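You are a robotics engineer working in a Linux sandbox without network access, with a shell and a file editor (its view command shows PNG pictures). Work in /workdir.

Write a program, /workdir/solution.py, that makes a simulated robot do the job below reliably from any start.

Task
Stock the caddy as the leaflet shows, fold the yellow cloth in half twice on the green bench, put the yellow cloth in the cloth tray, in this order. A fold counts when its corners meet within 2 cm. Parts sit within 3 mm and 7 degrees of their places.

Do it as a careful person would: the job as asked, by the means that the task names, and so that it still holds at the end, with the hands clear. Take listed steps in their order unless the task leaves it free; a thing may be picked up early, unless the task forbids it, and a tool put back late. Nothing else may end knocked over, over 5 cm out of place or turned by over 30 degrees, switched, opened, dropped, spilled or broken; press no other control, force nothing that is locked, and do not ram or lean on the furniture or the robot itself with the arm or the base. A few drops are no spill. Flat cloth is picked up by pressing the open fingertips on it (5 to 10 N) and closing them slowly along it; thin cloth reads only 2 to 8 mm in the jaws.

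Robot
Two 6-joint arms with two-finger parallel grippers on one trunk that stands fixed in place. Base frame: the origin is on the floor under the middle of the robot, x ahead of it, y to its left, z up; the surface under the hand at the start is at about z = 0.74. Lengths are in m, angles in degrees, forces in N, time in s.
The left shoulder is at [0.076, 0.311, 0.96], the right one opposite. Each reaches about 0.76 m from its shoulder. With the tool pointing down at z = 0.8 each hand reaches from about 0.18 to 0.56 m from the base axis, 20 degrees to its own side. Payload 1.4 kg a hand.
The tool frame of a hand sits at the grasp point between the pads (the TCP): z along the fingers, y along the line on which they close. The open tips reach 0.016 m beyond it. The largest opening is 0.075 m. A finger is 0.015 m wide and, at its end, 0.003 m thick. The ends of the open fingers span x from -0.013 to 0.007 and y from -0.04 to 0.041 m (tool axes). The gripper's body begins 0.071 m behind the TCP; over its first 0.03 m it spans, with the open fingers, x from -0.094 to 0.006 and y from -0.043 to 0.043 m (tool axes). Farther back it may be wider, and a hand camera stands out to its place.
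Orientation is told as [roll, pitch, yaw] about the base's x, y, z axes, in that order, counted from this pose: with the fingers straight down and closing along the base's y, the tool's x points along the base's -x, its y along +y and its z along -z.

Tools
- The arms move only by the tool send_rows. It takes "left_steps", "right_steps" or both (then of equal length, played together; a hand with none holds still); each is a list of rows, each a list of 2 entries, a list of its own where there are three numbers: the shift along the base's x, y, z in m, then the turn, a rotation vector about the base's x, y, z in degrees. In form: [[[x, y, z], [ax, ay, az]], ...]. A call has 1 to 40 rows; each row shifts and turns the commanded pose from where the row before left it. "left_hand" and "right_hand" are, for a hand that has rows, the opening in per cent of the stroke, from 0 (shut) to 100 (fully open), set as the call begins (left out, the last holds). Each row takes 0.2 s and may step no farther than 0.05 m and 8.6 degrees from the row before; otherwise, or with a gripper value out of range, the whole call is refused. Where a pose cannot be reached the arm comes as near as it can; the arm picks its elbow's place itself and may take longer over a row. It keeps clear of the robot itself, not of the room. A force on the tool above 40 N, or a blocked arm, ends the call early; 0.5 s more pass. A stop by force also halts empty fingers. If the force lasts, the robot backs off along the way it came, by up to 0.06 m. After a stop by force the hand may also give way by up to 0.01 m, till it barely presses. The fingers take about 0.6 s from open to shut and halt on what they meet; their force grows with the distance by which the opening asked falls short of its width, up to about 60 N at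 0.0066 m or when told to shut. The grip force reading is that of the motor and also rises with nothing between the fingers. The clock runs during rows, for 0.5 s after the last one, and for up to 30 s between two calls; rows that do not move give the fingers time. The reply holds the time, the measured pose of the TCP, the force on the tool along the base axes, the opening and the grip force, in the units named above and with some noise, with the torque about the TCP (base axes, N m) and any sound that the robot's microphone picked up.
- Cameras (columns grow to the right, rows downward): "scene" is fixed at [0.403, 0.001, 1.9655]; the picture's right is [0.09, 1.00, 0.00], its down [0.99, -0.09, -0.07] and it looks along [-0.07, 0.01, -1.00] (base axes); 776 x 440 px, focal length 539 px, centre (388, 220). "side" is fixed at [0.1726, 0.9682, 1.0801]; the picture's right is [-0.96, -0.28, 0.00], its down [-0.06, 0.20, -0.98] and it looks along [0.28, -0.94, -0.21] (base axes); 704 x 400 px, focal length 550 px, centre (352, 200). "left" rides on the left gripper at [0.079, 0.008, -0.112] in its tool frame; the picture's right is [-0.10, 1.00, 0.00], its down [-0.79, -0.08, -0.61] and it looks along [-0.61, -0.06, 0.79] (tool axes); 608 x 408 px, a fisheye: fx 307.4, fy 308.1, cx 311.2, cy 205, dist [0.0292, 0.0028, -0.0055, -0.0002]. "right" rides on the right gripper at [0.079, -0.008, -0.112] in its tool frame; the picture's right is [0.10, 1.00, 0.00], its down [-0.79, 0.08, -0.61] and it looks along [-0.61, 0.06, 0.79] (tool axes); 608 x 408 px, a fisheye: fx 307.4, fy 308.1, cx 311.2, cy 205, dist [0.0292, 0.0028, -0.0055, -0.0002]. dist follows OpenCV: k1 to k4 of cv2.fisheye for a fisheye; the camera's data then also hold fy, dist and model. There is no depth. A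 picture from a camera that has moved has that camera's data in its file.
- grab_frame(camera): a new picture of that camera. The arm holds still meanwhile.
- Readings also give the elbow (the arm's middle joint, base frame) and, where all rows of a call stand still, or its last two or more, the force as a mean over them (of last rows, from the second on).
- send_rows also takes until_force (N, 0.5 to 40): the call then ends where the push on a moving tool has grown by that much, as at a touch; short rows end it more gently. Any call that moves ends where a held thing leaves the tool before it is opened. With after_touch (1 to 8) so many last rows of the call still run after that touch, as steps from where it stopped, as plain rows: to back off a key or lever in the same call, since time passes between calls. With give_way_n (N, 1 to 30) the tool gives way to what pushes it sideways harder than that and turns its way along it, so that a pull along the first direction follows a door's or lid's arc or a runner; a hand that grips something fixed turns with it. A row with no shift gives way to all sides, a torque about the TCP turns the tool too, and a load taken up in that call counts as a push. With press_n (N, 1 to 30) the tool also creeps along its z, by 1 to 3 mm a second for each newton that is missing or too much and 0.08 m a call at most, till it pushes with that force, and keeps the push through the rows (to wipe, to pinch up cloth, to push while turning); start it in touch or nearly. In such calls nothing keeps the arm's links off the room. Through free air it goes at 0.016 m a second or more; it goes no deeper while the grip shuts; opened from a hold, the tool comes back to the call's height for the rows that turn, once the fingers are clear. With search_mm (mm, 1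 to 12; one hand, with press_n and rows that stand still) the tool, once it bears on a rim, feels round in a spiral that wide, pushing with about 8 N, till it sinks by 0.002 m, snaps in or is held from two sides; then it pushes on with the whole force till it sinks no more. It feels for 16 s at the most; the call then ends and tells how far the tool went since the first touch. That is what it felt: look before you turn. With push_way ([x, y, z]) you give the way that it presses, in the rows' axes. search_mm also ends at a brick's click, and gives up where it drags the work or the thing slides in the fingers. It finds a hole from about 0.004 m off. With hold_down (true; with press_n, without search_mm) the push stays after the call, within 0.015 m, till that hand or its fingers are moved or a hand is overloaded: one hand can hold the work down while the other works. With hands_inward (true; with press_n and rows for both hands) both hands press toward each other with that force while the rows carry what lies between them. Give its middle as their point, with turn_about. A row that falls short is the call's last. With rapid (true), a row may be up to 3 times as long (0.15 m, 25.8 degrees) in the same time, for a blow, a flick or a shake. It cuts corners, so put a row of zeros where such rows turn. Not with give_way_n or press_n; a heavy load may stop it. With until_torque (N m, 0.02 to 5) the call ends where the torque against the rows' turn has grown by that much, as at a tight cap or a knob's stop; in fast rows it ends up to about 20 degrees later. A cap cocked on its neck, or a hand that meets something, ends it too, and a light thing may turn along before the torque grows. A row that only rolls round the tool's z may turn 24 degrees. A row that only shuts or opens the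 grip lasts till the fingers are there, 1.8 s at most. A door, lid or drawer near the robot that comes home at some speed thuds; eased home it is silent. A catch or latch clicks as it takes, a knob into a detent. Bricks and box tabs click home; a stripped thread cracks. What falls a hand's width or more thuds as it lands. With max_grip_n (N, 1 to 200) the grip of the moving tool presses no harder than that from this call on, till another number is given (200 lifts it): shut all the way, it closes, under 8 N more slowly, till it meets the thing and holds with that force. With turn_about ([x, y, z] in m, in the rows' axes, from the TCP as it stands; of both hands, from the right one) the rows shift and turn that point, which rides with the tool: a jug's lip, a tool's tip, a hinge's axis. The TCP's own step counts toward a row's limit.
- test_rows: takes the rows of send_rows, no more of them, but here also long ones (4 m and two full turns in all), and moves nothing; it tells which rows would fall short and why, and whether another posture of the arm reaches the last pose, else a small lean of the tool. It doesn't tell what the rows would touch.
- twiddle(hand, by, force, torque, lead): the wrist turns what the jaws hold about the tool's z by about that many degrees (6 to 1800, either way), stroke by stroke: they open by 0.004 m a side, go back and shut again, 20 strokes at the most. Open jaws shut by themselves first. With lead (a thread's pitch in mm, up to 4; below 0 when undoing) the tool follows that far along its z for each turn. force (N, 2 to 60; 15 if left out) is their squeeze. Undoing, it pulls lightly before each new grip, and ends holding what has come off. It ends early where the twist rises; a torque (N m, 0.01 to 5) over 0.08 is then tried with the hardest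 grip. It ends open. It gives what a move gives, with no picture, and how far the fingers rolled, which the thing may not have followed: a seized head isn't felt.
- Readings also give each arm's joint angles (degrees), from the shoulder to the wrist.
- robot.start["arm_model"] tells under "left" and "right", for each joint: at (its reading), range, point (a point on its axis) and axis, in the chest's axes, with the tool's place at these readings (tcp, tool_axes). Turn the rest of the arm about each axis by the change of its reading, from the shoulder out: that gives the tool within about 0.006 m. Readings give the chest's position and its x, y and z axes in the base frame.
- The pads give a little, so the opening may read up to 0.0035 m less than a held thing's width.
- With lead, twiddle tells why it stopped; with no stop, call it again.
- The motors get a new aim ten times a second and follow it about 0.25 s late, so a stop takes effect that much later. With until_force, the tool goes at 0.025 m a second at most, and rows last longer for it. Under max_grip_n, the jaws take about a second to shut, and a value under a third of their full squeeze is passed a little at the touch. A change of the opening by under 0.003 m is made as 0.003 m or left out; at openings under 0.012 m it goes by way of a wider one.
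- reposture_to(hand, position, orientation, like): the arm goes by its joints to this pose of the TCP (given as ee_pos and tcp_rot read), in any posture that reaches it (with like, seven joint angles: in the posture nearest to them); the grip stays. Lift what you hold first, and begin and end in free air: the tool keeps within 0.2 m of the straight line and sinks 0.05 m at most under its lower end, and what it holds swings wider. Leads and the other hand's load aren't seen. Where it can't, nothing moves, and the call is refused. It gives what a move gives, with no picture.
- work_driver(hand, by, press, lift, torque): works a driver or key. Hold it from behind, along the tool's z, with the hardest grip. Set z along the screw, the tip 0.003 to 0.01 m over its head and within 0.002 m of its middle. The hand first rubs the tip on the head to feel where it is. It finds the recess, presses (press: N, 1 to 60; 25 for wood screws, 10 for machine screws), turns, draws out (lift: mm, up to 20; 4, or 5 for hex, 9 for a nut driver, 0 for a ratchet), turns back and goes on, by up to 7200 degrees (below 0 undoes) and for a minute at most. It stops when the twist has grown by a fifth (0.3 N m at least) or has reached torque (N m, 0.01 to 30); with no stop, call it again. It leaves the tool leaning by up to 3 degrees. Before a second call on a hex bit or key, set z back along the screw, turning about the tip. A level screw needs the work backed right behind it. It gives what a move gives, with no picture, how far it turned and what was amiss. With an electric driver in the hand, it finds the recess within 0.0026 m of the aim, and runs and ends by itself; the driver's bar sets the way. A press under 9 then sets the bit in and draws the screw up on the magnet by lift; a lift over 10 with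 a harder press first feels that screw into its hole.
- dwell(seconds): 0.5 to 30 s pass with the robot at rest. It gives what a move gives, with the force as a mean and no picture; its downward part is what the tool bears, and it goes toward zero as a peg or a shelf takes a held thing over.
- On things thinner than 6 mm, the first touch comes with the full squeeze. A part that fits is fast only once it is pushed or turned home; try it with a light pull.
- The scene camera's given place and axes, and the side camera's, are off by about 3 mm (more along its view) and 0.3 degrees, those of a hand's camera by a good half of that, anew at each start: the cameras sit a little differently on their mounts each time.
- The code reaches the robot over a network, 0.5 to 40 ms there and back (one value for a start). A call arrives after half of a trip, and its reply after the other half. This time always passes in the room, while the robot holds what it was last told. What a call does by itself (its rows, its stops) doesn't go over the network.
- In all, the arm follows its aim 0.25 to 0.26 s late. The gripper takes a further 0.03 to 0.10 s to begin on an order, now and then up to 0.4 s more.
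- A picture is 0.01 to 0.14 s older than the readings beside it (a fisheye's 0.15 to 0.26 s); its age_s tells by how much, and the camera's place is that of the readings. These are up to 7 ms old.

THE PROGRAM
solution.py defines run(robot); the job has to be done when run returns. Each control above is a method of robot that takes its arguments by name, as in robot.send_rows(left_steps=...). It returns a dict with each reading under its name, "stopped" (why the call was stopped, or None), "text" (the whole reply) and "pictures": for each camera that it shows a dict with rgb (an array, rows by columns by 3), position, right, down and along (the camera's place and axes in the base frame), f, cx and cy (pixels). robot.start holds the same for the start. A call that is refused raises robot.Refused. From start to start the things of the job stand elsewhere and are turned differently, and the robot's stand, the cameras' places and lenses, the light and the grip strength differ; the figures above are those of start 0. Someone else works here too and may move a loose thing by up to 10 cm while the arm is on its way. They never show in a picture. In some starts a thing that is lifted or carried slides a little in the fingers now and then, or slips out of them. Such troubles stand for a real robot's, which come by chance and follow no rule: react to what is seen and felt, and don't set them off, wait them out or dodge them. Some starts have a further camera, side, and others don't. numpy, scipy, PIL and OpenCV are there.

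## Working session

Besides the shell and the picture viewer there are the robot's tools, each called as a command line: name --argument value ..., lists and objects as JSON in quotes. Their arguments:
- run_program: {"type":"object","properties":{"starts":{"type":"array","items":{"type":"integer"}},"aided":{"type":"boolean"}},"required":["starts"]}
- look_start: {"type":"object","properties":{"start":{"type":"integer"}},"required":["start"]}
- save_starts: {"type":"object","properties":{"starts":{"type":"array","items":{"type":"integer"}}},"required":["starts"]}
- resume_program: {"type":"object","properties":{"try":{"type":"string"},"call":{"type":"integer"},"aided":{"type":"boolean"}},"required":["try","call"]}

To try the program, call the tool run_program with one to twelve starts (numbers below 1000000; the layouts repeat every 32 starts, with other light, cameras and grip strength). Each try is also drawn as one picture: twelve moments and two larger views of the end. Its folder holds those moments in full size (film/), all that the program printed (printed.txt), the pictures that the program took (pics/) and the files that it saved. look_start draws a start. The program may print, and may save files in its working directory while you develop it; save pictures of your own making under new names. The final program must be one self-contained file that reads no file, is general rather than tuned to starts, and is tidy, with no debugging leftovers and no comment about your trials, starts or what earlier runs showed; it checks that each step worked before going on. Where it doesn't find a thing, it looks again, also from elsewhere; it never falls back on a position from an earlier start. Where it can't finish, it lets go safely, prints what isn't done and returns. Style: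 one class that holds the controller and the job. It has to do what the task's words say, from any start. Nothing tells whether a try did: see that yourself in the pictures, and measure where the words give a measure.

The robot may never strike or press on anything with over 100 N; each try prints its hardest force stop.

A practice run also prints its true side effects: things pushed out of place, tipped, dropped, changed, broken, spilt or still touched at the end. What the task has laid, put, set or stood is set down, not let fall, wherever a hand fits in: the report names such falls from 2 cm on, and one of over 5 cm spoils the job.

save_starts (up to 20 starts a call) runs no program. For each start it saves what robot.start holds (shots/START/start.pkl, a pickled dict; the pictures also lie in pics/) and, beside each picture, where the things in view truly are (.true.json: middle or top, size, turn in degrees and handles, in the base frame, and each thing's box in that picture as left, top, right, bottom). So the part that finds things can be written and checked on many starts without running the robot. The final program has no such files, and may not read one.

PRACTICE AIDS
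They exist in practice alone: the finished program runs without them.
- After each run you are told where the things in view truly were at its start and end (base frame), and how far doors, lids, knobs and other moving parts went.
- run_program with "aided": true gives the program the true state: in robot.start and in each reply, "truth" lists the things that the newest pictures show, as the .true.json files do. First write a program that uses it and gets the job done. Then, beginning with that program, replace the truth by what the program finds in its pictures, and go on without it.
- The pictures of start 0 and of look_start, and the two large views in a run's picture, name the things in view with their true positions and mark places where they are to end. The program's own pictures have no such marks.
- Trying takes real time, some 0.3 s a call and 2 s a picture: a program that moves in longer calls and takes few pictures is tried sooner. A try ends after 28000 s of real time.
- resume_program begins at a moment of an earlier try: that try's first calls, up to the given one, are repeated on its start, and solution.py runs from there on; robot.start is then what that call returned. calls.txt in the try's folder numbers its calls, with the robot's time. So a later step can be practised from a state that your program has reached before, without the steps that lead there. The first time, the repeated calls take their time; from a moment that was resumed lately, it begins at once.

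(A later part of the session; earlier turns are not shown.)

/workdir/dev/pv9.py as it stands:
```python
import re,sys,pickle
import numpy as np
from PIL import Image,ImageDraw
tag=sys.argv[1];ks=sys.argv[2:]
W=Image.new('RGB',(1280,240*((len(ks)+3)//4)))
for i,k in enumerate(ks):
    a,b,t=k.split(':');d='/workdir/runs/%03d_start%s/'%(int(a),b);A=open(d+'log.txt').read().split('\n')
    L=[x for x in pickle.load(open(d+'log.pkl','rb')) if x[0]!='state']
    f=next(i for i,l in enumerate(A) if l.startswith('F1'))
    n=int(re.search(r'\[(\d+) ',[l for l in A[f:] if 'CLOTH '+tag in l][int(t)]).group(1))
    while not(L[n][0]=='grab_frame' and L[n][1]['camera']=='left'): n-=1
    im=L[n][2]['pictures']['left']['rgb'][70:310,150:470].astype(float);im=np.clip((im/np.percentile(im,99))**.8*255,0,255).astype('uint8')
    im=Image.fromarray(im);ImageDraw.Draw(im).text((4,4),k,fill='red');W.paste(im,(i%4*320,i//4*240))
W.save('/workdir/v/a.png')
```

View /workdir/v/a.png

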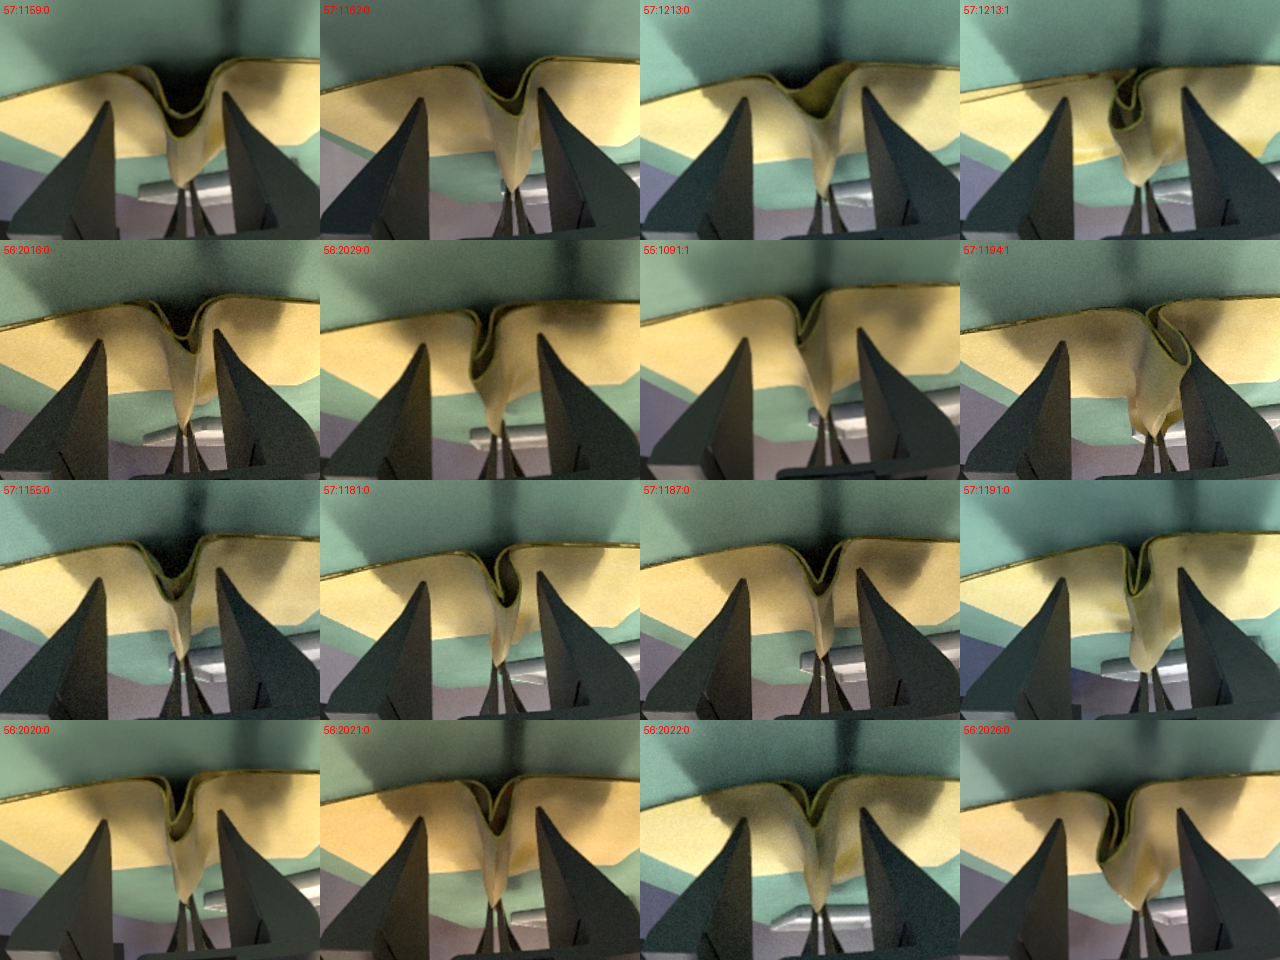

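```bash
cd /workdir; for r in 043 044 045 046 047 048 049 050 051 052 053 054; do echo "== $r $(ls -d runs/${r}_* | wc -l)"; grep -h "^VAR" runs/${r}_*/log.txt | sort | uniq -c | cut -c1-330 | head -5; done; ls dev/*.txt; grep -n -A12 "def raise_ridge" dev/e_cloth_5[0-4]*.txt dev/e_cloth_4*.txt 2>/dev/null | cut -c1-220 | head -70
```

```text
== 043 12
== 044 12
     12 VAR {'skip': 1, 'stop': 1, 'name': 'E'}
== 045 12
      1 VAR {'skip': 1, 'stop': 1, 'inset': ((0.014, 0.014), (0.021, 0.024)), 'name': 'F', 'tent': ((0.016, 0.016), (0.013, 0.028)), 'lift': ((0.005, 0.005), (0.003, 0.007))}
      4 VAR {'skip': 1, 'stop': 1, 'inset': ((0.014, 0.014), (0.021, 0.024)), 'name': 'G', 'tent': ((0.016, 0.016), (0.024, 0.028)), 'lift': ((0.005, 0.005), (0.0035, 0.007)), 'firm': (200, 15)}
      7 VAR {'skip': 1, 'stop': 1, 'inset': ((0.014, 0.014), (0.021, 0.024)), 'name': 'H', 'tent': ((0.016, 0.016), (0.0, 0.028)), 'lift': ((0.005, 0.005), (0.002, 0.007))}
== 046 12
     12 VAR {'skip': 1, 'stop': 1, 'inset': ((0.014, 0.014), (0.015, 0.024)), 'name': 'A', 'w': (0.046, 0.046), 'tent': ((0.016, 0.016), (0.02, 0.027)), 'lift': ((0.005, 0.005), (0.004, 0.007))}
== 047 1
      1 VAR {'name': 'A', 'show': 1}
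== 048 1
== 049 12
      5 VAR {'skip': 1, 'stop': 1, 'inset': ((0.014, 0.014), (0.015, 0.024)), 'w': (0.046, 0.046), 'tent': ((0.016, 0.016), (0.024, 0.025)), 'lift': ((0.005, 0.005), (0.012, 0.006)), 'stretch': (0.008, 0.003), 'name': 'h25', 'ridge': (0.025, 0.016, 0.008, 0, 0.0)}
      4 VAR {'skip': 1, 'stop': 1, 'inset': ((0.014, 0.014), (0.015, 0.024)), 'w': (0.046, 0.046), 'tent': ((0.016, 0.016), (0.024, 0.025)), 'lift': ((0.005, 0.005), (0.012, 0.006)), 'stretch': (0.008, 0.003), 'name': 'h45', 'ridge': (0.045, 0.021, 0.014, 5, 0.002)}
      3 VAR {'skip': 1, 'stop': 1, 'inset': ((0.014, 0.014), (0.015, 0.024)), 'w': (0.046, 0.046), 'tent': ((0.016, 0.016), (0.024, 0.025)), 'lift': ((0.005, 0.005), (0.012, 0.006)), 'stretch': (0.008, 0.003), 'name': 'h70', 'ridge': (0.07, 0.035, 0.018, 9, 0.005)}
== 050 12
      1 VAR {'skip': 1, 'inset': ((0.014, 0.014), (0.015, 0.024)), 'w': (0.046, 0.046), 'tent': ((0.016, 0.016), (0.024, 0.025)), 'lift': ((0.005, 0.005), (0.012, 0.006)), 'stretch': (0.008, 0.003), 'name': 'h18', 'ridge': (0.018, 0.014, 0.007, 0, 0.0)}
      6 VAR {'skip': 1, 'inset': ((0.014, 0.014), (0.015, 0.024)), 'w': (0.046, 0.046), 'tent': ((0.016, 0.016), (0.024, 0.025)), 'lift': ((0.005, 0.005), (0.012, 0.006)), 'stretch': (0.008, 0.003), 'name': 'h18f', 'ridge': (0.018, 0.014, 0.007, 0, 0.0), 'flap': 0.09}
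      4 VAR {'skip': 1, 'inset': ((0.014, 0.014), (0.015, 0.024)), 'w': (0.046, 0.046), 'tent': ((0.016, 0.016), (0.024, 0.025)), 'lift': ((0.005, 0.005), (0.012, 0.006)), 'stretch': (0.008, 0.003), 'name': 'h25', 'ridge': (0.025, 0.016, 0.008, 0, 0.0)}
      1 VAR {'skip': 1, 'inset': ((0.014, 0.014), (0.015, 0.024)), 'w': (0.046, 0.046), 'tent': ((0.016, 0.016), (0.024, 0.025)), 'lift': ((0.005, 0.005), (0.012, 0.006)), 'stretch': (0.008, 0.003), 'name': 'h25f', 'ridge': (0.025, 0.016, 0.008, 0, 0.0), 'flap': 0.09}
== 051 12
     12 VAR {'name': 'A'}
== 052 12
      1 VAR {'skip': 1, 'stop': 1, 'name': 'S37', 'W': (75, 37, 16, 16, 1)}
      3 VAR {'skip': 1, 'stop': 1, 'name': 'W30', 'W': (75, 30, 18, 14, 0)}
      2 VAR {'skip': 1, 'stop': 1, 'name': 'W37', 'W': (75, 37, 16, 12, 0)}
      6 VAR {'skip': 1, 'stop': 1, 'name': 'W44', 'W': (75, 44, 14, 11, 0)}
== 053 12
      6 VAR {'skip': 1, 'stop': 1, 'name': 'D', 'W': (60, 34, 17, 14, 0), 'deeper': -3}
      6 VAR {'skip': 1, 'stop': 1, 'name': 'E', 'W': (60, 34, 17, 20, 1), 'deeper': 0}
== 054 12
     12 VAR {'skip': 1, 'stop': 1, 'name': 'T', 'trials': [{}, {'lift': 0.02, 'clamp': 0.01, 'opening': 0.06}, {}]}
dev/a_geometry_55.txt
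dev/c_core_37.txt
dev/c_core_38.txt
dev/c_core_39.txt
dev/c_core_41.txt
dev/c_core_46.txt
dev/c_core_50.txt
dev/c_core_53.txt
dev/c_core_55.txt
dev/c_core_56.txt
dev/d_caddy_13.txt
dev/d_caddy_38.txt
dev/d_caddy_39.txt
dev/d_caddy_41.txt
dev/d_caddy_50.txt
dev/d_caddy_56.txt
dev/e_cloth_21.txt
dev/e_cloth_23.txt
dev/e_cloth_28.txt
dev/e_cloth_30.txt
dev/e_cloth_33.txt
dev/e_cloth_34.txt
dev/e_cloth_35.txt
dev/e_cloth_37.txt
dev/e_cloth_38.txt
dev/e_cloth_41.txt
dev/e_cloth_46.txt
dev/e_cloth_50.txt
dev/e_cloth_53.txt
dev/e_cloth_55.txt
dev/e_cloth_56.txt
dev/e_cloth_flip.txt
dev/e_cloth_mid.txt
dev/e_cloth_old.txt
dev/e_cloth_z.txt
dev/queue.txt
dev/t1_flip.txt
```

```bash
cd /workdir/dev; OMP_NUM_THREADS=1 timeout 100 python pv9.py seed 57:1159:0 57:1162:0 57:1213:0 57:1213:1 56:2016:0 56:2029:0 55:1091:1 57:1194:1 57:1155:0 57:1181:0 57:1187:0 57:1191:0 56:2020:0 56:2021:0 56:2022:0 56:2026:0 2>&1 | tail -2;  OMP_NUM_THREADS=1 timeout 100 python pv9.py pinched 57:1159:0 57:1162:0 57:1213:0 57:1213:1 56:2016:0 56:2029:0 55:1091:1 57:1194:1 57:1155:0 57:1181:0 57:1187:0 57:1191:0 56:2020:0 56:2021:0 56:2022:0 56:2026:0
```

```text
(no output)
```

View /workdir/v/a.png

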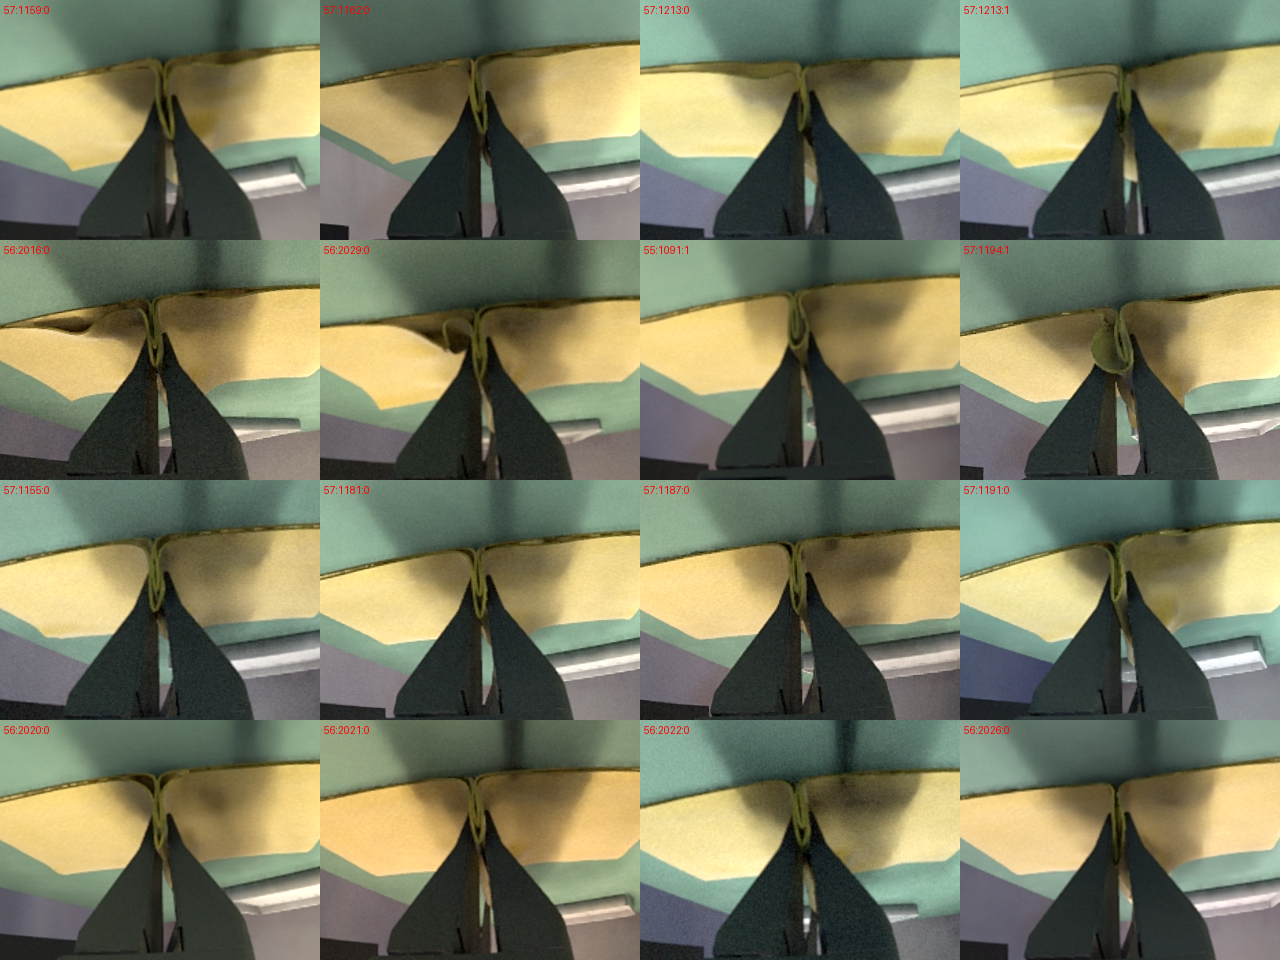

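```bash
cd /workdir/src; sed -n 1,120p c_core.py; cat build.sh; grep -n "aside" *.py
```

```text
# ---------------------------------------------------------------- the job

# The usual sizes and standard deviations of an arm's errors: joint offsets, play, sag for each m of lever,
# what wanders with the posture, and the twist of the camera on its mount.
ARM_ERRORS = np.array([[0, -1.55, 1.3, 0, 0, 0], [0.2, 0.1, 0.1, 0.1, 0.15, 0.2], [0, 3, -3.3, 5.5, 3, 0], [0] * 6, [0] * 6]) * DEG
ARM_DOUBT = np.array([[0.4 * DEG] * 6, [0.15 * DEG] * 5 + [0.4 * DEG], [0.01 * DEG] + [1.2 * DEG] * 2 + [3 * DEG] * 3,
                      [0.2 * DEG] * 6, [1.5 * MM] * 3 + [0.2 * DEG] * 3])
# The large offsets come in sets that turn the hand but hardly move its fingertips.
HAND_TURNS = np.array([[0, 2.0, -2.2, 2.8, 0, 0], [-0.7, 0, 0, 0, 1.7, 0], [-0.3, 0, 0, 0, 0, 2.5]]) * DEG
SCENE_DOUBT = np.array([3 * MM, 3 * MM, 6 * MM] + [0.3 * DEG] * 3)
HAND_WEIGHT_AT = np.array([-0.035, 0.0, -0.1])
TIP = np.array([0.006, 0.0, FINGER_TIP])
STILL = [[0.0] * 3] * 2
# The headings at which an arm may rest, the right one clear of the wall, and the part of the bench to be kept in view.
PARKING = {"left": (80, 100, 120), "right": (-52,)}
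WORK_AREA = lattice(np.arange(0.24, 0.66, 0.02), np.arange(-0.4, 0.55, 0.02), [TABLE])

SOCKET_PLAY = 1.35 * MM
# Grasps as (the fingers' tilt against the item's axis in degrees, how far the TCP stays off that axis in mm).
UPRIGHT_GRASPS = [(tilt, 0) for tilt in (10, 0, 16, 22, 28, 32, 36, 40, 44, 48, 54)]
LYING_GRASPS = [(tilt, back) for back in (2, 6, 10, 14) for tilt in (58, 64, -50, -56, 90, -90)]
# The way of an item's low edge into its socket, as (mm short of the wall, mm above the rim, share of the lean left).
ENTRY = ((4.5, 18, 1), (4.5, 6, 1), (4, -2, 1), (-3, -4.5, 1), (-4, -7, 0.85), (-3.5, -10, 0.4), (-1.5, -13, 0))

SHEET = 0.296
SIDE = {"left": 1, "right": -1}
WORK_PLACE = np.array([0.42, -0.04])
# By the number of folds made: how high the cloth's corners stand, in mm.
CORNER_HEIGHTS = ((2, 2, 2, 2), (10, 10, 4, 4), (14, 14, 9, 9))
# Where in the cloth's frame the hands press to slide it, and by which share they move apart on the way.
SLIDING = (((-0.1, 0.11, 0), (-0.1, -0.11, 0)), 0.03), (((-0.105, 0.03, 0), (0.105, -0.025, 0)), 0.03)
SMOOTHING = ((-0.095, 0.04, 0), (0.095, 0.04, 0)), 0.32
# The pinch for each fold, with pairs for the left and the right hand: how far in from the edge, how far off the midline
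# (the upper half creeps ahead) and at which tilts the fingers press, how hard, to which opening they draw the cloth up,
# to which height they then ease off, the least and the most that the jaws read with all layers smoothly between them,
# by how much the hands stretch the fold, and how far they open to undo the pinch.
PINCHES = (Bag(inset=(0.014, 0.014), aside=(1.5 * MM, 1.5 * MM), tilts=(15, 22, 30, 38), push=10, opening=0.046, drawn=(0.016, 0.016),
               eased=(0.005, 0.005), least=(0.8 * MM, 0.8 * MM), most=(8.5 * MM, 8.5 * MM), stretch=0.008, spread=0.05),
           Bag(inset=(0.015, 0.024), aside=(1.4 * MM, 0), tilts=(35,), push=12, opening=0.046, drawn=(0.024, 0.025),
               eased=(0.018, 0.006), least=(3.05 * MM, 1.5 * MM), most=(8.5 * MM, 7 * MM), stretch=0.003, spread=0.066))
# The opening of the hand that slides the folded cloth, and a squeeze that lets cloth glide.
SLIDING_OPENING, GENTLE_GRIP = 0.06, 5
# The doubled cloth's ridge: the heights to which the right hand first draws it and then lets it settle; how wide open the
# left one goes astride it, where it is meanwhile from the place of its press, and how much deeper it then holds it.
RIDGE = Bag(heights=(0.057, 0.036), opening=0.054, astride=((-0.005, -0.005, 0.016), (-0.011, -0.005, 0.016)), deeper=0.012)
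HANGING, LYING, WITHDRAWN = 0.16, 0.008, pose(-0.04 * UP)
# Towing: from the folded corner to the cloth's middle and to the finger on top; the height of the tow; how far past
# the tray's middle and to the left it ends, as the cloth lags and swings; the angle to the tray's diagonal at which
# the layers shift least as they cross the rim.
TOW = Bag(arm=0.105, depth=0.034, height=0.05, past=0.011, left=0.007, askew=-5 * DEG)
SCOOP_ROLL = 8 * DEG


class Job:
    """Moves the arms, keeps track of the things, and does the steps of the job.

    A step that goes wrong raises RuntimeError; the loop round it looks again and tries anew.
    """

    def __init__(self, robot):
        self.robot = robot
        sizes = {"scene": 6, **dict.fromkeys(HANDS, ARM_DOUBT.size), **dict.fromkeys(KINDS, 6), "cloth": 12}
        ends = np.cumsum(list(sizes.values()))
        self.slot = {name: slice(end - size, end) for (name, size), end in zip(sizes.items(), ends)}
        self.errors = np.zeros(ends[-1])
        self.doubt = np.diag(np.r_[SCENE_DOUBT, ARM_DOUBT.ravel(), ARM_DOUBT.ravel(), np.zeros(6 * len(KINDS) + 12)] ** 2)
        pictures = robot.start["pictures"]
        self.scene_pose = camera_pose(pictures["scene"])
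        self.tone = dict.fromkeys(("scene", *HANDS), np.array([-0.2, -0.18, 4.6], np.float32))
        self.arms, self.things, self.leaflet, self.view, self.overview = {}, {}, None, None, None
        self.setbacks, self.bad_grasps = dict.fromkeys(ITEMS, 0), []
        self.cloth, self.cloth_yaw, self.ground = None, 0.0, TABLE
        self.folds, self.bad_pinches, self.rumpled = 0, 0, False
        for hand in HANDS:
            tool = read_tool(robot.start, hand)
            q = inverse(hand, tool)
            self.arms[hand] = Bag(q=q, aim=tool, way=np.zeros(6), slack=np.zeros(6), opening=STROKE,
                                  mount=inv(tool) @ camera_pose(pictures[hand]), parked=self.parking(hand, pictures["scene"]))
            self.errors[self.slot[hand]] = ARM_ERRORS.ravel()
            self.doubt[self.slot[hand], self.slot[hand]][:6, :6] += HAND_TURNS.T @ HAND_TURNS
            self.note_joints(hand, q)

    # ---- where things are

    def link_error(self, hand, errors, slack, lever):
        offset, play, sag, wander, _ = errors[self.slot[hand]].reshape(5, 6)
        return offset - play * slack + sag * lever + wander

    def joints(self, hand, errors=None):
        """The true joint angles of an arm."""
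        arm = self.arms[hand]
        return arm.q + self.link_error(hand, self.errors if errors is None else errors, arm.slack, arm.lever)

    def frame(self, name, errors=None):
        """The true pose of a hand's tool or of a thing; None is the base."""
        errors = self.errors if errors is None else errors
        if name is None:
            return np.eye(4)
        if name in HANDS:
            return forward(name, self.joints(name, errors))
        thing = self.things[name]
        return self.frame(thing.parent, errors) @ thing.local @ nudge(errors[self.slot[name]])

    def eye(self, camera, errors=None):
        errors = self.errors if errors is None else errors
        mounted = self.scene_pose if camera == "scene" else self.frame(camera, errors) @ self.arms[camera].mount
        return mounted @ nudge(errors[self.slot[camera]][-6:])

    def sensitivity(self, function, *names):
        """How the pose that function makes of the errors twists with each one that bears on the names."""
        columns, names = set(), list(names)
        for name in filter(None, names):
            columns.update(range(len(self.errors))[self.slot[name]])
            names += [self.things[name].parent] if name in self.things else []
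        now, matrix = function(self.errors), np.zeros((6, len(self.errors)))
        for column in columns:
            step = inv(now) @ function(self.errors + 1e-6 * (np.arange(len(self.errors)) == column))
            matrix[:, column] = step[[0, 1, 2, 2, 0, 1], [3, 3, 3, 1, 2, 0]] / 1e-6
#!/bin/bash
cd /workdir/src; cat a_*.py b_*.py c_*.py d_*.py e_*.py f_*.py > ../dev/main.py
if [ $# = 0 ]; then grep -vE '^\s*self\.(say\(|cl\(|say_info)' ../dev/main.py | sed 's/ and not self.redo()//' > ../solution.py
else cat ../dev/main.py $(for f in "$@"; do echo ../dev/$f; done) > ../solution.py; fi
b_vision.py:24:    aside = np.maximum(np.hypot(red - depth * dr, blue - depth * db) - width, 0)
b_vision.py:25:    return np.exp(-((aside / 0.04) ** 2 + ((light - np.clip(light, darkest - shade, brightest)) / 0.15) ** 2) / 2)
b_vision.py:55:    aside = np.maximum(np.hypot(points[..., 0], points[..., 1]), 1e-9)
b_vision.py:56:    angle = np.minimum(np.arctan2(aside, points[..., 2]), 1.5)
b_vision.py:58:    return points[..., :2] * (bent / aside)[..., None] * view.focal + view.centre
c_core.py:39:PINCHES = (Bag(inset=(0.014, 0.014), aside=(1.5 * MM, 1.5 * MM), tilts=(15, 22, 30, 38), push=10, opening=0.046, drawn=(0.016, 0.016),
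c_core.py:41:           Bag(inset=(0.015, 0.024), aside=(1.4 * MM, 0), tilts=(35,), push=12, opening=0.046, drawn=(0.024, 0.025),
e_cloth.py:114:        return self.fingertips((pinch.aside[which], SIDE[hand] * (half_width - pinch.inset[which]), 0), -SIDE[hand] * np.pi / 2, tilt)
e_cloth.py:129:        for back, aside in itertools.product(np.arange(0, 0.19, 0.02), np.arange(-0.04, 0.05, 0.02)):
e_cloth.py:130:            end = fold @ pose((-back, aside, 0))
```

```bash
cd /workdir/src; cat e_cloth.py | head -420
```

```text
    # ---- seeing the cloth
    # Its corners are numbered anticlockwise, and edge k runs from corner k to the next. Edge 0 is the newest fold;
    # of the flat cloth, the edge on the right. The cloth's frame lies in its middle, with its x along edge 0.

    def corners(self, errors=None):
        return self.cloth + (self.errors if errors is None else errors)[self.slot["cloth"]].reshape(4, 3)

    def place_cloth(self, corners, doubt):
        """Starts afresh on corners that are about here."""
        slot, self.cloth = self.slot["cloth"], corners
        self.errors[slot] = self.doubt[slot] = self.doubt[:, slot] = 0
        self.doubt[slot, slot] = np.diag([doubt ** 2, doubt ** 2, 0] * 4)

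    @staticmethod
    def edge_frame(corners, edge, corner):
        """A frame at one of an edge's corners, with its x pointing off the cloth."""
        return pose(corners[corner], rot_z(bearing(corners[(edge + 1) % 4] - corners[edge]) - np.pi / 2))

    def cloth_frame(self, corners):
        """The cloth's frame, whose y is the line of the next fold, and half of its spans."""
        right, left = corners[:2].mean(0), corners[2:].mean(0)
        across = unit((left - right) * (1, 1, 0) if self.folds != 1 else np.cross(UP, corners[2] - corners[3]))
        half = np.array([norm(corners[2] - corners[3]), (left - right) @ across]) / 2
        return pose(np.r_[(left - half[1] * across)[:2], TABLE], rot_z(bearing(across) - np.pi / 2)), half

    def cloth_outline(self):
        """The points of the cloth's outline that are in clear view in the newest picture, and their normals."""
        mask_out(self.view, [apply(frame, lattice(*np.c_[-kind.half, kind.half], (0, kind.height))) for kind, frame in self.bodies("tray")])
        patch = cloth_patch(self.view)
        return np.zeros((2, 0, 3)) if patch is None else (patch.rim[patch.free], patch.normals[patch.free])

    def sight_cloth(self):
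        """Learns from the cloth's outline near its corners in the newest picture. Gives the (corner, edge) pairs seen."""
        def offsets(errors, rays):
            eye = self.eye(camera, errors)
            rays = rays @ eye[:3, :3].T
            points = eye[:3, 3] + rays * (level - eye[2, 3]) / rays[..., 2:]
            return apply(inv(self.edge_frame(self.corners(errors), edge, corner)), points)

        camera, seen, (points, normals) = self.view.camera, set(), self.cloth_outline()
        rays = apply(inv(self.view.pose), points)
        for span, corner, way in itertools.product(((0.045, 0.09), (0.006, 0.045)), range(4), (1, -1)):
            edge = (corner - (way < 0)) % 4
            frame, thickness = self.edge_frame(self.corners(), edge, corner), self.cloth[corner, 2] - self.ground
            beyond, _, above = apply(inv(frame), self.view.pose[:3, 3])
            level = self.ground + (thickness if beyond < 0 else 0.5 * MM)
            out, along, _ = offsets(self.errors, rays).T
            piece = np.flatnonzero((normals @ frame[:3, 0] > 0.85) & (way * along > span[0]) & (way * along < span[1]) & (abs(out) < 0.07))
            if len(piece) < 6:
                continue
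            piece = piece[abs(out[piece] - np.sort(out[piece])[len(piece) // 2]) < 4 * MM]
            ray = rays[piece].mean(0)
            noise = 0.3 * thickness * (1 + abs(beyond) / above) + 0.04 * abs(along[piece].mean()) + 0.5 * norm(ray) / self.view.focal[0]
            if len(piece) >= 6 and self.learn(lambda errors: offsets(errors, ray)[0], noise, camera, "cloth"):
                seen.add((corner, edge))
        self.say("SIGHT", camera, len(seen), *(self.corners()[:, :2] * 1000))
        return seen

    def survey_cloth(self):
        for _ in range(3):
            self.look_from_above()
            patch = cloth_patch(self.view)
            if patch is not None:
                options = [np.roll(corners_of(patch), k, 0) for k in range(4)]
                corners = min(options, key=lambda option: abs(wrap(bearing(option[1] - option[0]) - self.cloth_yaw)))
                self.place_cloth(corners + np.outer(self.ground - TABLE + MM * np.array(CORNER_HEIGHTS[self.folds]), UP), 0.02)
                self.sight_cloth()
                return self.corners()
        raise RuntimeError("the cloth is nowhere to be seen")

    # ---- planning the cloth's moves

    def bench_cost(self):
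        """A function that tells how badly the cloth would lie on a rectangle, given by its frame and half its spans."""
        floor, things = room_map(self.overview, "bench", "yellow"), cKDTree(self.obstacles()[:, :2])

        def cost(frame, half):
            points = apply(frame, lattice(*np.linspace(-half, half, 11).T, [0]))
            room = min(floor(points).min() + 0.015, things.query(points[:, :2])[0].min())
            return (max(0.02 - room, 0) / 0.008) ** 2

        return cost

    @staticmethod
    def between(start, end, share):
        return pose(start[:3, 3] + share * (end - start)[:3, 3], blend(start, end, share)[:3, :3])

    @staticmethod
    def fingertips(place, heading, tilt, roll=0.0):
        """The tool's pose with the tips of its leaning fingers at a place."""
        return pose(place, leaning(heading, tilt) @ rot_z(-roll)) @ pose(-TIP)

    @staticmethod
    def course_strain(hand, tools, obstacles, opening=0.04, every=1):
        """The strain of a way near the bench: the mean of some of its poses, and more if any of them is near a tall thing.

        To press on the bench, an arm must be neither stretched nor close to the body.
        """
        strain = 0
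        for tool in tools[::every]:
            spare = body_margin(hand, tool) - 0.012, inverse(hand, tool)[2] - JOINT_LOW[2]
            if min(spare) <= 0 or strain == np.inf:
                return np.inf
            strain += strain_of(hand, shifted(tool, 8 * MM * UP), opening, obstacles) + (0.01 / spare[0]) ** 2 + (14 * DEG / spare[1]) ** 2
        tall = obstacles[obstacles[:, 2] > TABLE + 0.05][::2]
        passed = np.concatenate([apply(inv(tool), tall) for tool in tools])
        room = hand_distance(passed[norm(passed + 0.09 * UP, axis=1) < 0.17], opening).min(initial=1)
        return strain / len(tools[::every]) + (12 * MM / max(room - 4 * MM, 1e-5)) ** 2

    def fold_grasp(self, hand, tilt, half_width):
        """A tool's pose in the fold's frame: at one end of the fold, leaning in along it, and closing across it."""
        pinch, which = PINCHES[self.folds], HANDS.index(hand)
        return self.fingertips((pinch.aside[which], SIDE[hand] * (half_width - pinch.inset[which]), 0), -SIDE[hand] * np.pi / 2, tilt)

    @staticmethod
    def laying(end):
        """A fold's poses from hanging to lying at end, with the cloth trailing along its x.

        The hanging edge is first swept along the bench, which draws all layers taut.
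        """
        heights = np.r_[HANGING, 0.147, 0.135, np.linspace(0.122, LYING, 7)]
        trails = np.interp(heights, (LYING, 0.122, 0.147), (0, 0.11, 0.19))
        return [end @ pose((trail, 0, height), rot_y(-45 * DEG * (1 - 2 * height))) for trail, height in zip(trails, heights)]

    def plan_fold(self, fold, half, cost, obstacles):
        """The easiest way to pinch the cloth along the fold and lay it down near by."""
        ends, best = [], Bag(strain=np.inf)
        for back, aside in itertools.product(np.arange(0, 0.19, 0.02), np.arange(-0.04, 0.05, 0.02)):
            end = fold @ pose((-back, aside, 0))
            lying = end @ pose((SHEET / 4, 0, 0))
            ends.append((cost(lying, np.array([SHEET / 4 + 0.01, half[1]])) + (norm(lying[:2, 3] - WORK_PLACE) / 0.08) ** 2, end))
        pinching = {hand: {tilt * DEG: k / 4 + self.course_strain(hand, [fold @ self.fold_grasp(hand, tilt * DEG, half[1])], obstacles)
                           for k, tilt in enumerate(PINCHES[self.folds].tilts)} for hand in HANDS}
        least = sum(min(strains.values()) for strains in pinching.values())
        for strain, end in sorted(ends, key=lambda option: option[0])[:16]:
            if strain + least >= best.strain:
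                break
            tilts, laying = {}, self.laying(end)
            for hand in HANDS:
                ways = {tilt: [frame @ self.fold_grasp(hand, tilt, half[1]) for frame in laying] for tilt in pinching[hand]}
                strains = {tilt: first + self.course_strain(hand, ways[tilt] + [ways[tilt][-1] @ WITHDRAWN], obstacles, 0.02, 9)
                           for tilt, first in pinching[hand].items() if first < np.inf}
                tilts[hand] = min(strains, key=strains.get)
                strain += strains[tilts[hand]]
            if strain < best.strain:
                best = Bag(strain=strain, tilts=tilts, end=end, laying=laying)
        best.strain += cost(fold, half)
        return best

    def plan_slide(self, start, half, cost, obstacles):
        """The best way to slide the cloth, under two pressing hands, to where it is easy to fold."""
        ends, best = [], Bag(strain=np.inf)
        for x, y, yaw in itertools.product(np.arange(-0.06, 0.07, 0.02), np.arange(-0.1, 0.11, 0.02), (-20, -10, 0, 10, 20)):
            end = pose((*(WORK_PLACE + (x, y)), TABLE), rot_z(yaw * DEG))
            effort = norm(difference(start, end) / (0.2, 0.2, 1, 1, 1, 1.5)) ** 2 + 0.2 * cost(self.between(start, end, 0.6), half)
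            ends.append((effort + cost(end, half) + (np.hypot(x, y) / 0.08) ** 2 + (yaw / 20) ** 2, effort, end))
        spots, spread = SMOOTHING if self.rumpled else SLIDING[self.folds]
        spots = np.array(spots) * (-1 if self.folds and start[1, 0] > 0.3 else 1, 1, 1)
        for _, strain, end in sorted(ends, key=lambda option: option[0])[:20]:
            strain += self.plan_fold(end, half, cost, obstacles).strain
            if strain >= best.strain:
                continue
            shares, options = np.linspace(0, 1, 9), {hand: [] for hand in HANDS}
            for hand, spot in zip(HANDS, spots):
                places = [apply(self.between(start, end, share), spot * (1 + spread * share)) for share in shares]
                headings = np.array([bearing(place - SHOULDER[hand]) for place in places])
                rolls = difference(start, end)[5] * shares - headings
                for tilt, offset in itertools.product((10, 20, 30, 38), (0, -35, 35)):
                    tools = [self.fingertips(place, heading, tilt * DEG, roll - rolls[[0, -1]].mean() + offset * DEG)
                             for place, heading, roll in zip(places, headings, rolls)]
                    options[hand].append((self.course_strain(hand, tools, obstacles, 0, 4), tools))
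                options[hand] = sorted(options[hand], key=lambda option: option[0])[:4]
            for (first, left), (second, right) in itertools.product(*options.values()):
                total = strain + 0.3 * (first + second)
                if total < best.strain:
                    total += (0.03 / max(min(map(hands_apart, left[::2], right[::2])) - 0.015, 1e-4)) ** 2
                if total < best.strain:
                    best = Bag(strain=total, tools={"left": left, "right": right}, opening=0, end=end)
        return best

    # ---- handling the cloth

    def rise(self, hands, height=0.06):
        self.move({hand: shifted(self.frame(hand), height * UP) for hand in hands}, pace=0.02)

    def carry(self, tools, **options):
        """Moves the hands together through lists of poses."""
        self.follow({hand: [inverse(hand, tool) for tool in tools[hand]] for hand in tools}, **options)

    def close_in(self, goals):
        """Brings the hands down near to their goals, a function of the cloth's place, which they refine by looking."""
        def above(height):
            return {hand: shifted(tool, height * UP) for hand, tool in goals().items()}

        self.travel(above(0.1))
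        for height in (0.05, 0.015):
            for hand in goals():
                self.look(hand)
                self.sight_cloth()
            self.move(above(height), pace=0.02)
        for hand in goals():
            self.look(hand)
            self.sight_cloth()

    def press(self, goals, push):
        """Lowers the fingertips onto the cloth, and only then bears down on it."""
        self.carry({hand: [shifted(tool, 4 * MM * UP), tool, tool] for hand, tool in goals.items()}, pace=0.008, push=push, settle=2)

    def slide_cloth(self, slide):
        push = dict.fromkeys(slide.tools, -6 * UP)
        self.grip(dict.fromkeys(slide.tools, slide.opening))
        for hand, tools in slide.tools.items():
            self.travel({hand: shifted(tools[0], 0.04 * UP)})
        self.press({hand: tools[0] for hand, tools in slide.tools.items()}, push)
        self.carry({hand: tools[1:] for hand, tools in slide.tools.items()}, pace=0.012, push=push, pushing=True)
        self.rise(slide.tools)

    def set_tips(self, heights, **options):
        """Takes the fingertips straight up or down to these heights above the bench."""
        self.move({hand: shifted(self.frame(hand), (TABLE + height - apply(self.frame(hand), TIP)[2]) * UP)
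                   for hand, height in zip(HANDS, heights)}, settle=2, **options)

    def draw_up(self, goals):
        """Presses both hands on the cloth, pulls it taut, draws it up between the fingers and eases off. Gives their poses."""
        pinch = PINCHES[self.folds]
        self.grip(dict.fromkeys(HANDS, pinch.opening))
        self.close_in(goals)
        tools, down = goals(), dict.fromkeys(HANDS, -pinch.push * UP)
        self.press(tools, down)
        frame, half = self.cloth_frame(self.corners())
        slack = 0 if self.folds else max(SHEET / 2 - half[1], 0)
        tools = {hand: shifted(tools[hand], SIDE[hand] * slack * frame[:3, 1]) for hand in HANDS}
        self.move(tools, push={hand: down[hand] + SIDE[hand] * 3.5 * frame[:3, 1] for hand in HANDS}, pace=0.006)
        self.cl("touch")
        for hand in HANDS:
            self.learn(lambda errors: apply(self.frame(hand, errors), TIP)[2] - TABLE - (1.1 + 1.5 * self.folds) * MM, MM, hand)
        self.grip(dict(zip(HANDS, pinch.drawn)), force=GENTLE_GRIP, rows=12, fumbling=True)
        self.cl("tent")
        self.set_tips(pinch.eased, fumbling=True)
        self.cl("eased")
        return tools

    def raise_ridge(self, tools):
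        """Pinches the doubled cloth at its closed edge, lifts both layers into a ridge, and sets the left hand astride that.

        Pinched flat at the open edge, only the top layer would follow the fingers.
        """
        self.grip({"left": RIDGE.opening, "right": 0}, force=GENTLE_GRIP, rows=5, fumbling=True)
        self.grip({"right": 0}, fumbling=True)
        self.cl("seed")
        axes = self.cloth_frame(self.corners())[0][:3, :3]
        for place, height in zip(RIDGE.astride, RIDGE.heights):
            self.move({"left": shifted(tools["left"], axes @ place), "right": shifted(tools["right"], height * UP)}, pace=0.012, fumbling=True)
        self.cl("arch", "left")

    def pinch(self, goals):
        """Pinches the cloth with both hands, and lets it go again if the jaws do not read all its layers."""
        pinch, tools = PINCHES[self.folds], self.draw_up(goals)
        if self.folds:
            self.raise_ridge(tools)
        self.grip(dict.fromkeys(["left"] if self.folds else HANDS, 0), force=GENTLE_GRIP, rows=5, fumbling=True)
        self.cl("soft")
        gaps = [self.arms[hand].gap for hand in HANDS]
        self.grip(dict.fromkeys(HANDS, 0), fumbling=True)
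        self.say("PINCH", *["%s soft %.1f firm %.1f %s" % (hand, gap * 1000, self.arms[hand].gap * 1000, self.arms[hand].force) for hand, gap in zip(HANDS, gaps)])
        self.cl("pinched", *HANDS)
        held = all(np.less(gaps, pinch.most)) and all(np.greater([self.arms[hand].gap for hand in HANDS], pinch.least)) and not self.redo()
        if not held and self.bad_pinches < 4:
            self.bad_pinches += 1
            self.unpinch(tools)
            raise RuntimeError("the fingers did not get all layers of the cloth")

    def unpinch(self, tools):
        """Undoes a pinch: the fingers press where they did before, and spread the cloth out as they open."""
        pinch, self.rumpled = PINCHES[self.folds], self.folds > 0
        self.move({hand: shifted(tool, 8 * MM * UP) for hand, tool in tools.items()}, pace=0.012, fumbling=True)
        self.grip(dict(zip(HANDS, pinch.drawn)), rows=3, fumbling=True)
        self.press(tools, dict.fromkeys(HANDS, -pinch.push / 2 * UP))
        self.grip(dict.fromkeys(HANDS, pinch.spread), rows=4)
        self.rise(HANDS, 0.05)
        self.cl("undone", "left")

    def make_room(self):
        """Slides the cloth to where both hands can fold it, smoothing it if it is rumpled, and gives the plan for the fold."""
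        for attempt in range(4):
            (frame, half), cost, obstacles = self.cloth_frame(self.survey_cloth()), self.bench_cost(), self.obstacles()
            self.cl("survey")
            plan = self.plan_fold(frame, half, cost, obstacles)
            self.say("HERE %.1f" % plan.strain, frame[:2, 3] * 1000, round(bearing(frame[:, 0]) / DEG), half * 2000)
            if plan.strain < (6 if self.folds else 8) + 2 * attempt and not self.rumpled or attempt == 3:
                break
            slide = self.plan_slide(frame, half, cost, obstacles)
            if slide.strain >= (np.inf if self.rumpled else plan.strain - 2):
                break
            self.say("SLIDE %.1f" % slide.strain, slide.end[:2, 3] * 1000, round(bearing(slide.end[:, 0]) / DEG))
            self.rumpled = False
            self.slide_cloth(slide)
            self.cloth_yaw = bearing(slide.end[:, 0])
        if plan.strain == np.inf:
            raise RuntimeError("there is no room to fold the cloth")
        self.say("PLAN %.1f" % plan.strain, plan.end[:2, 3] * 1000, [round(t / DEG) for t in plan.tilts.values()])
        return plan

    def fold(self):
        """Pinches the cloth at both ends of its midline, lifts it till both halves hang, and lays it down sideways."""
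        def goals():
            frame, half = self.cloth_frame(self.corners())
            return {hand: frame @ self.fold_grasp(hand, tilt, half[1]) for hand, tilt in plan.tilts.items()}

        def hold(hand, frame, stretch):
            if hand == "left" and self.folds:
                frame, stretch = frame @ pose(-RIDGE.deeper * UP), stretch + RIDGE.astride[-1][1]
                frame[2, 3] = max(frame[2, 3], TABLE + LYING)
            return frame @ self.fold_grasp(hand, plan.tilts[hand], width + stretch)

        def take(frames, stretch=PINCHES[self.folds].stretch, **options):
            self.carry({hand: [hold(hand, frame, stretch) for frame in frames] for hand in HANDS}, **options)

        plan = self.make_room()
        self.pinch(goals)
        fold, half = self.cloth_frame(self.corners())
        width, path = half[1] if self.folds else SHEET / 2, plan.laying
        first, top = shifted(fold, (0.015 + self.folds * RIDGE.heights[-1]) * UP), shifted(fold, HANGING * UP)
        take([first], pace=0.008)
        take([blend(first, top, share) for share in np.linspace(0.25, 1, 4)], pace=0.025)
        take([blend(top, path[0], share) for share in np.linspace(0.125, 1, 8)], pace=0.025, settle=3)
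        self.cl("lifted", *HANDS)
        take(path, pace=0.015)
        take(path[-1:], 0, pace=0.01)
        self.cl("laid", *HANDS)
        self.grip(dict.fromkeys(HANDS, 0.025), rows=3)
        self.move({hand: self.frame(hand) @ WITHDRAWN for hand in HANDS}, pace=0.015)
        self.rise(HANDS, 0.05)
        self.folds, self.cloth_yaw = self.folds + 1, bearing(plan.end[:, 0]) - np.pi / 2

    def spans(self):
        """Surveys the cloth and gives its two spans, the longer one first."""
        return np.sort(2 * self.cloth_frame(self.survey_cloth())[1])[::-1]

    def fold_cloth(self):
        self.survey_cloth()
        places = [self.corners().mean(0)] + [self.frame(name)[:3, 3] for name in self.things if name == "tray"]
        for place, side in itertools.product(places[::-1], (-0.25, 0.25)):
            self.peer("right", place, side)
            self.sight_cloth()
        for _ in range(8):
            self.attempt(self.fold)
            spans = self.spans()
            self.say("SPANS", spans * 1000)
            self.folds = int((spans < 0.75 * SHEET).sum())
            if self.folds == 2:
                break
        if spans[0] > SHEET / 2 + 0.03:
            raise RuntimeError("its corners do not meet")

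    # ---- towing the cloth into the tray

    def tow_hold(self):
        """A frame at the corner where both folds meet, with its x along the cloth's diagonal."""
        corners = self.corners() * (1, 1, 0) + TABLE * UP
        return pose(corners[1], rot_z(bearing(unit(corners[0] - corners[1]) + unit(corners[2] - corners[1]))))

    @staticmethod
    def run_up(askew):
        """How far from the tray's middle the cloth's must be, this far off its diagonal, to leave room for a finger."""
        return TOW.arm + 0.032 + TRAY.half[0] / np.cos(np.pi / 4 - abs(askew))

    @staticmethod
    def shearing(askew):
        return ((askew - TOW.askew) / (11 * DEG)) ** 2

    @staticmethod
    def scooping(opening, depth):
        """The place of the fingertips in a fold's frame, with one of them this far in on top of the cloth."""
        return pose((depth, 0, 0.006), rot_y(-SCOOP_ROLL)) @ pose((-opening / 2, 0, 0))

    def plan_towing(self, middle, obstacles):
        """The easiest way to take the fold at the back of the frame middle, and to tow the cloth straight into the tray."""
        tray, best = self.frame("tray"), Bag(strain=np.inf)
        hold, way = middle @ pose((-TOW.arm, 0, 0)), (tray - middle)[:3, 3] * (1, 1, 0)
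        skew, askew = wrap(bearing(-way) - bearing(middle[:, 0])), wrap(bearing(way) - bearing(tray[:, 0]) + np.pi / 4, np.pi / 2)
        if norm(way) < self.run_up(askew) - 0.012 or abs(skew) > 12 * DEG:
            return best
        start = apply(hold, (TOW.depth, 0, 0))
        end = middle[:3, 3] + way + (TOW.arm - TOW.depth + TOW.past) * unit(way) + TOW.left * np.cross(UP, unit(way))
        length = norm(end - start)
        gone = np.r_[0.005, 0.015, np.linspace(0.03, length - 0.03, 8), length - 0.012, length]
        heights = np.interp(gone, (0, 0.03, length - 0.03, length - 0.012, length), (0.01, TOW.height, TOW.height, 0.03, 0.014))
        for heading, tilt in itertools.product((np.pi / 2, -np.pi / 2), (0, 12, 24, 36)):
            grasp = pose(-9 * MM * np.cos(tilt * DEG) * heading_vector(heading)) @ self.fingertips((0, 0, 0), heading, tilt * DEG)
            first = self.course_strain("right", [hold @ self.scooping(0.04, TOW.depth) @ grasp], obstacles)
            for k, roll in enumerate((30 * DEG, 15 * DEG)):
                strain = first + (tilt / 35) ** 2 + k
                if strain < best.strain:
                    tools = [pose(start + far * unit(end - start) + height * UP, hold[:3, :3] @ rot_z(skew * min(far / 0.06, 1))
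                                  @ rot_y(-np.interp(far, (0, 0.03), (SCOOP_ROLL, roll)))) @ grasp for far, height in zip(gone, heights)]
                    strain += self.course_strain("right", tools, obstacles, 0.02, -3)
                if strain < best.strain:
                    best = Bag(strain=strain, grasp=grasp, tools=tools, yaw=bearing(-way))
                    self.say_info = (round(skew / DEG), round(askew / DEG), round(norm(way) * 1000), round(heading), tilt, round(roll / DEG))
        best.strain += (skew / (4 * DEG)) ** 2 + self.shearing(askew)
        return best

    def plan_launch(self, start, cost, obstacles):
        """The best way to slide the folded cloth, under the open right hand, to where it can be towed from."""
        tray, half, best = self.frame("tray"), np.full(2, SHEET / 4), Bag(strain=np.inf)
        for quarter, askew in itertools.product(range(4), (0, -10, 10, -20, 20, -28, 28)):
            end = pose(np.r_[tray[:2, 3], TABLE], rot_z(bearing(tray[:, 0]) + (90 * quarter + askew + 45) * DEG))
            end = end @ pose((self.run_up(askew * DEG), 0, 0))
            frames = [self.between(start, end, share) for share in np.linspace(0, 1, 9)]
            strain = norm(difference(start, end) / (0.2, 0.2, 1, 1, 1, 1.5)) ** 2 + self.shearing(askew * DEG)
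            costs = [cost(frame @ pose(rotation=rot_z(np.pi / 4)), half) for frame in frames[2::2]]
            strain += max(costs[:-1]) / 2 + costs[-1]
            if strain < best.strain:
                strain += self.plan_towing(end, obstacles).strain - self.shearing(askew * DEG)
            for heading, tilt in itertools.product(range(0, 360, 30), (5, 16, 27, 38)):
                if strain < best.strain:
                    tools = [frame @ self.fingertips(6 * MM * UP, heading * DEG, tilt * DEG) for frame in frames]
                    total = strain + 0.3 * self.course_strain("right", tools, obstacles, SLIDING_OPENING, 2) + (tilt / 40) ** 2
```

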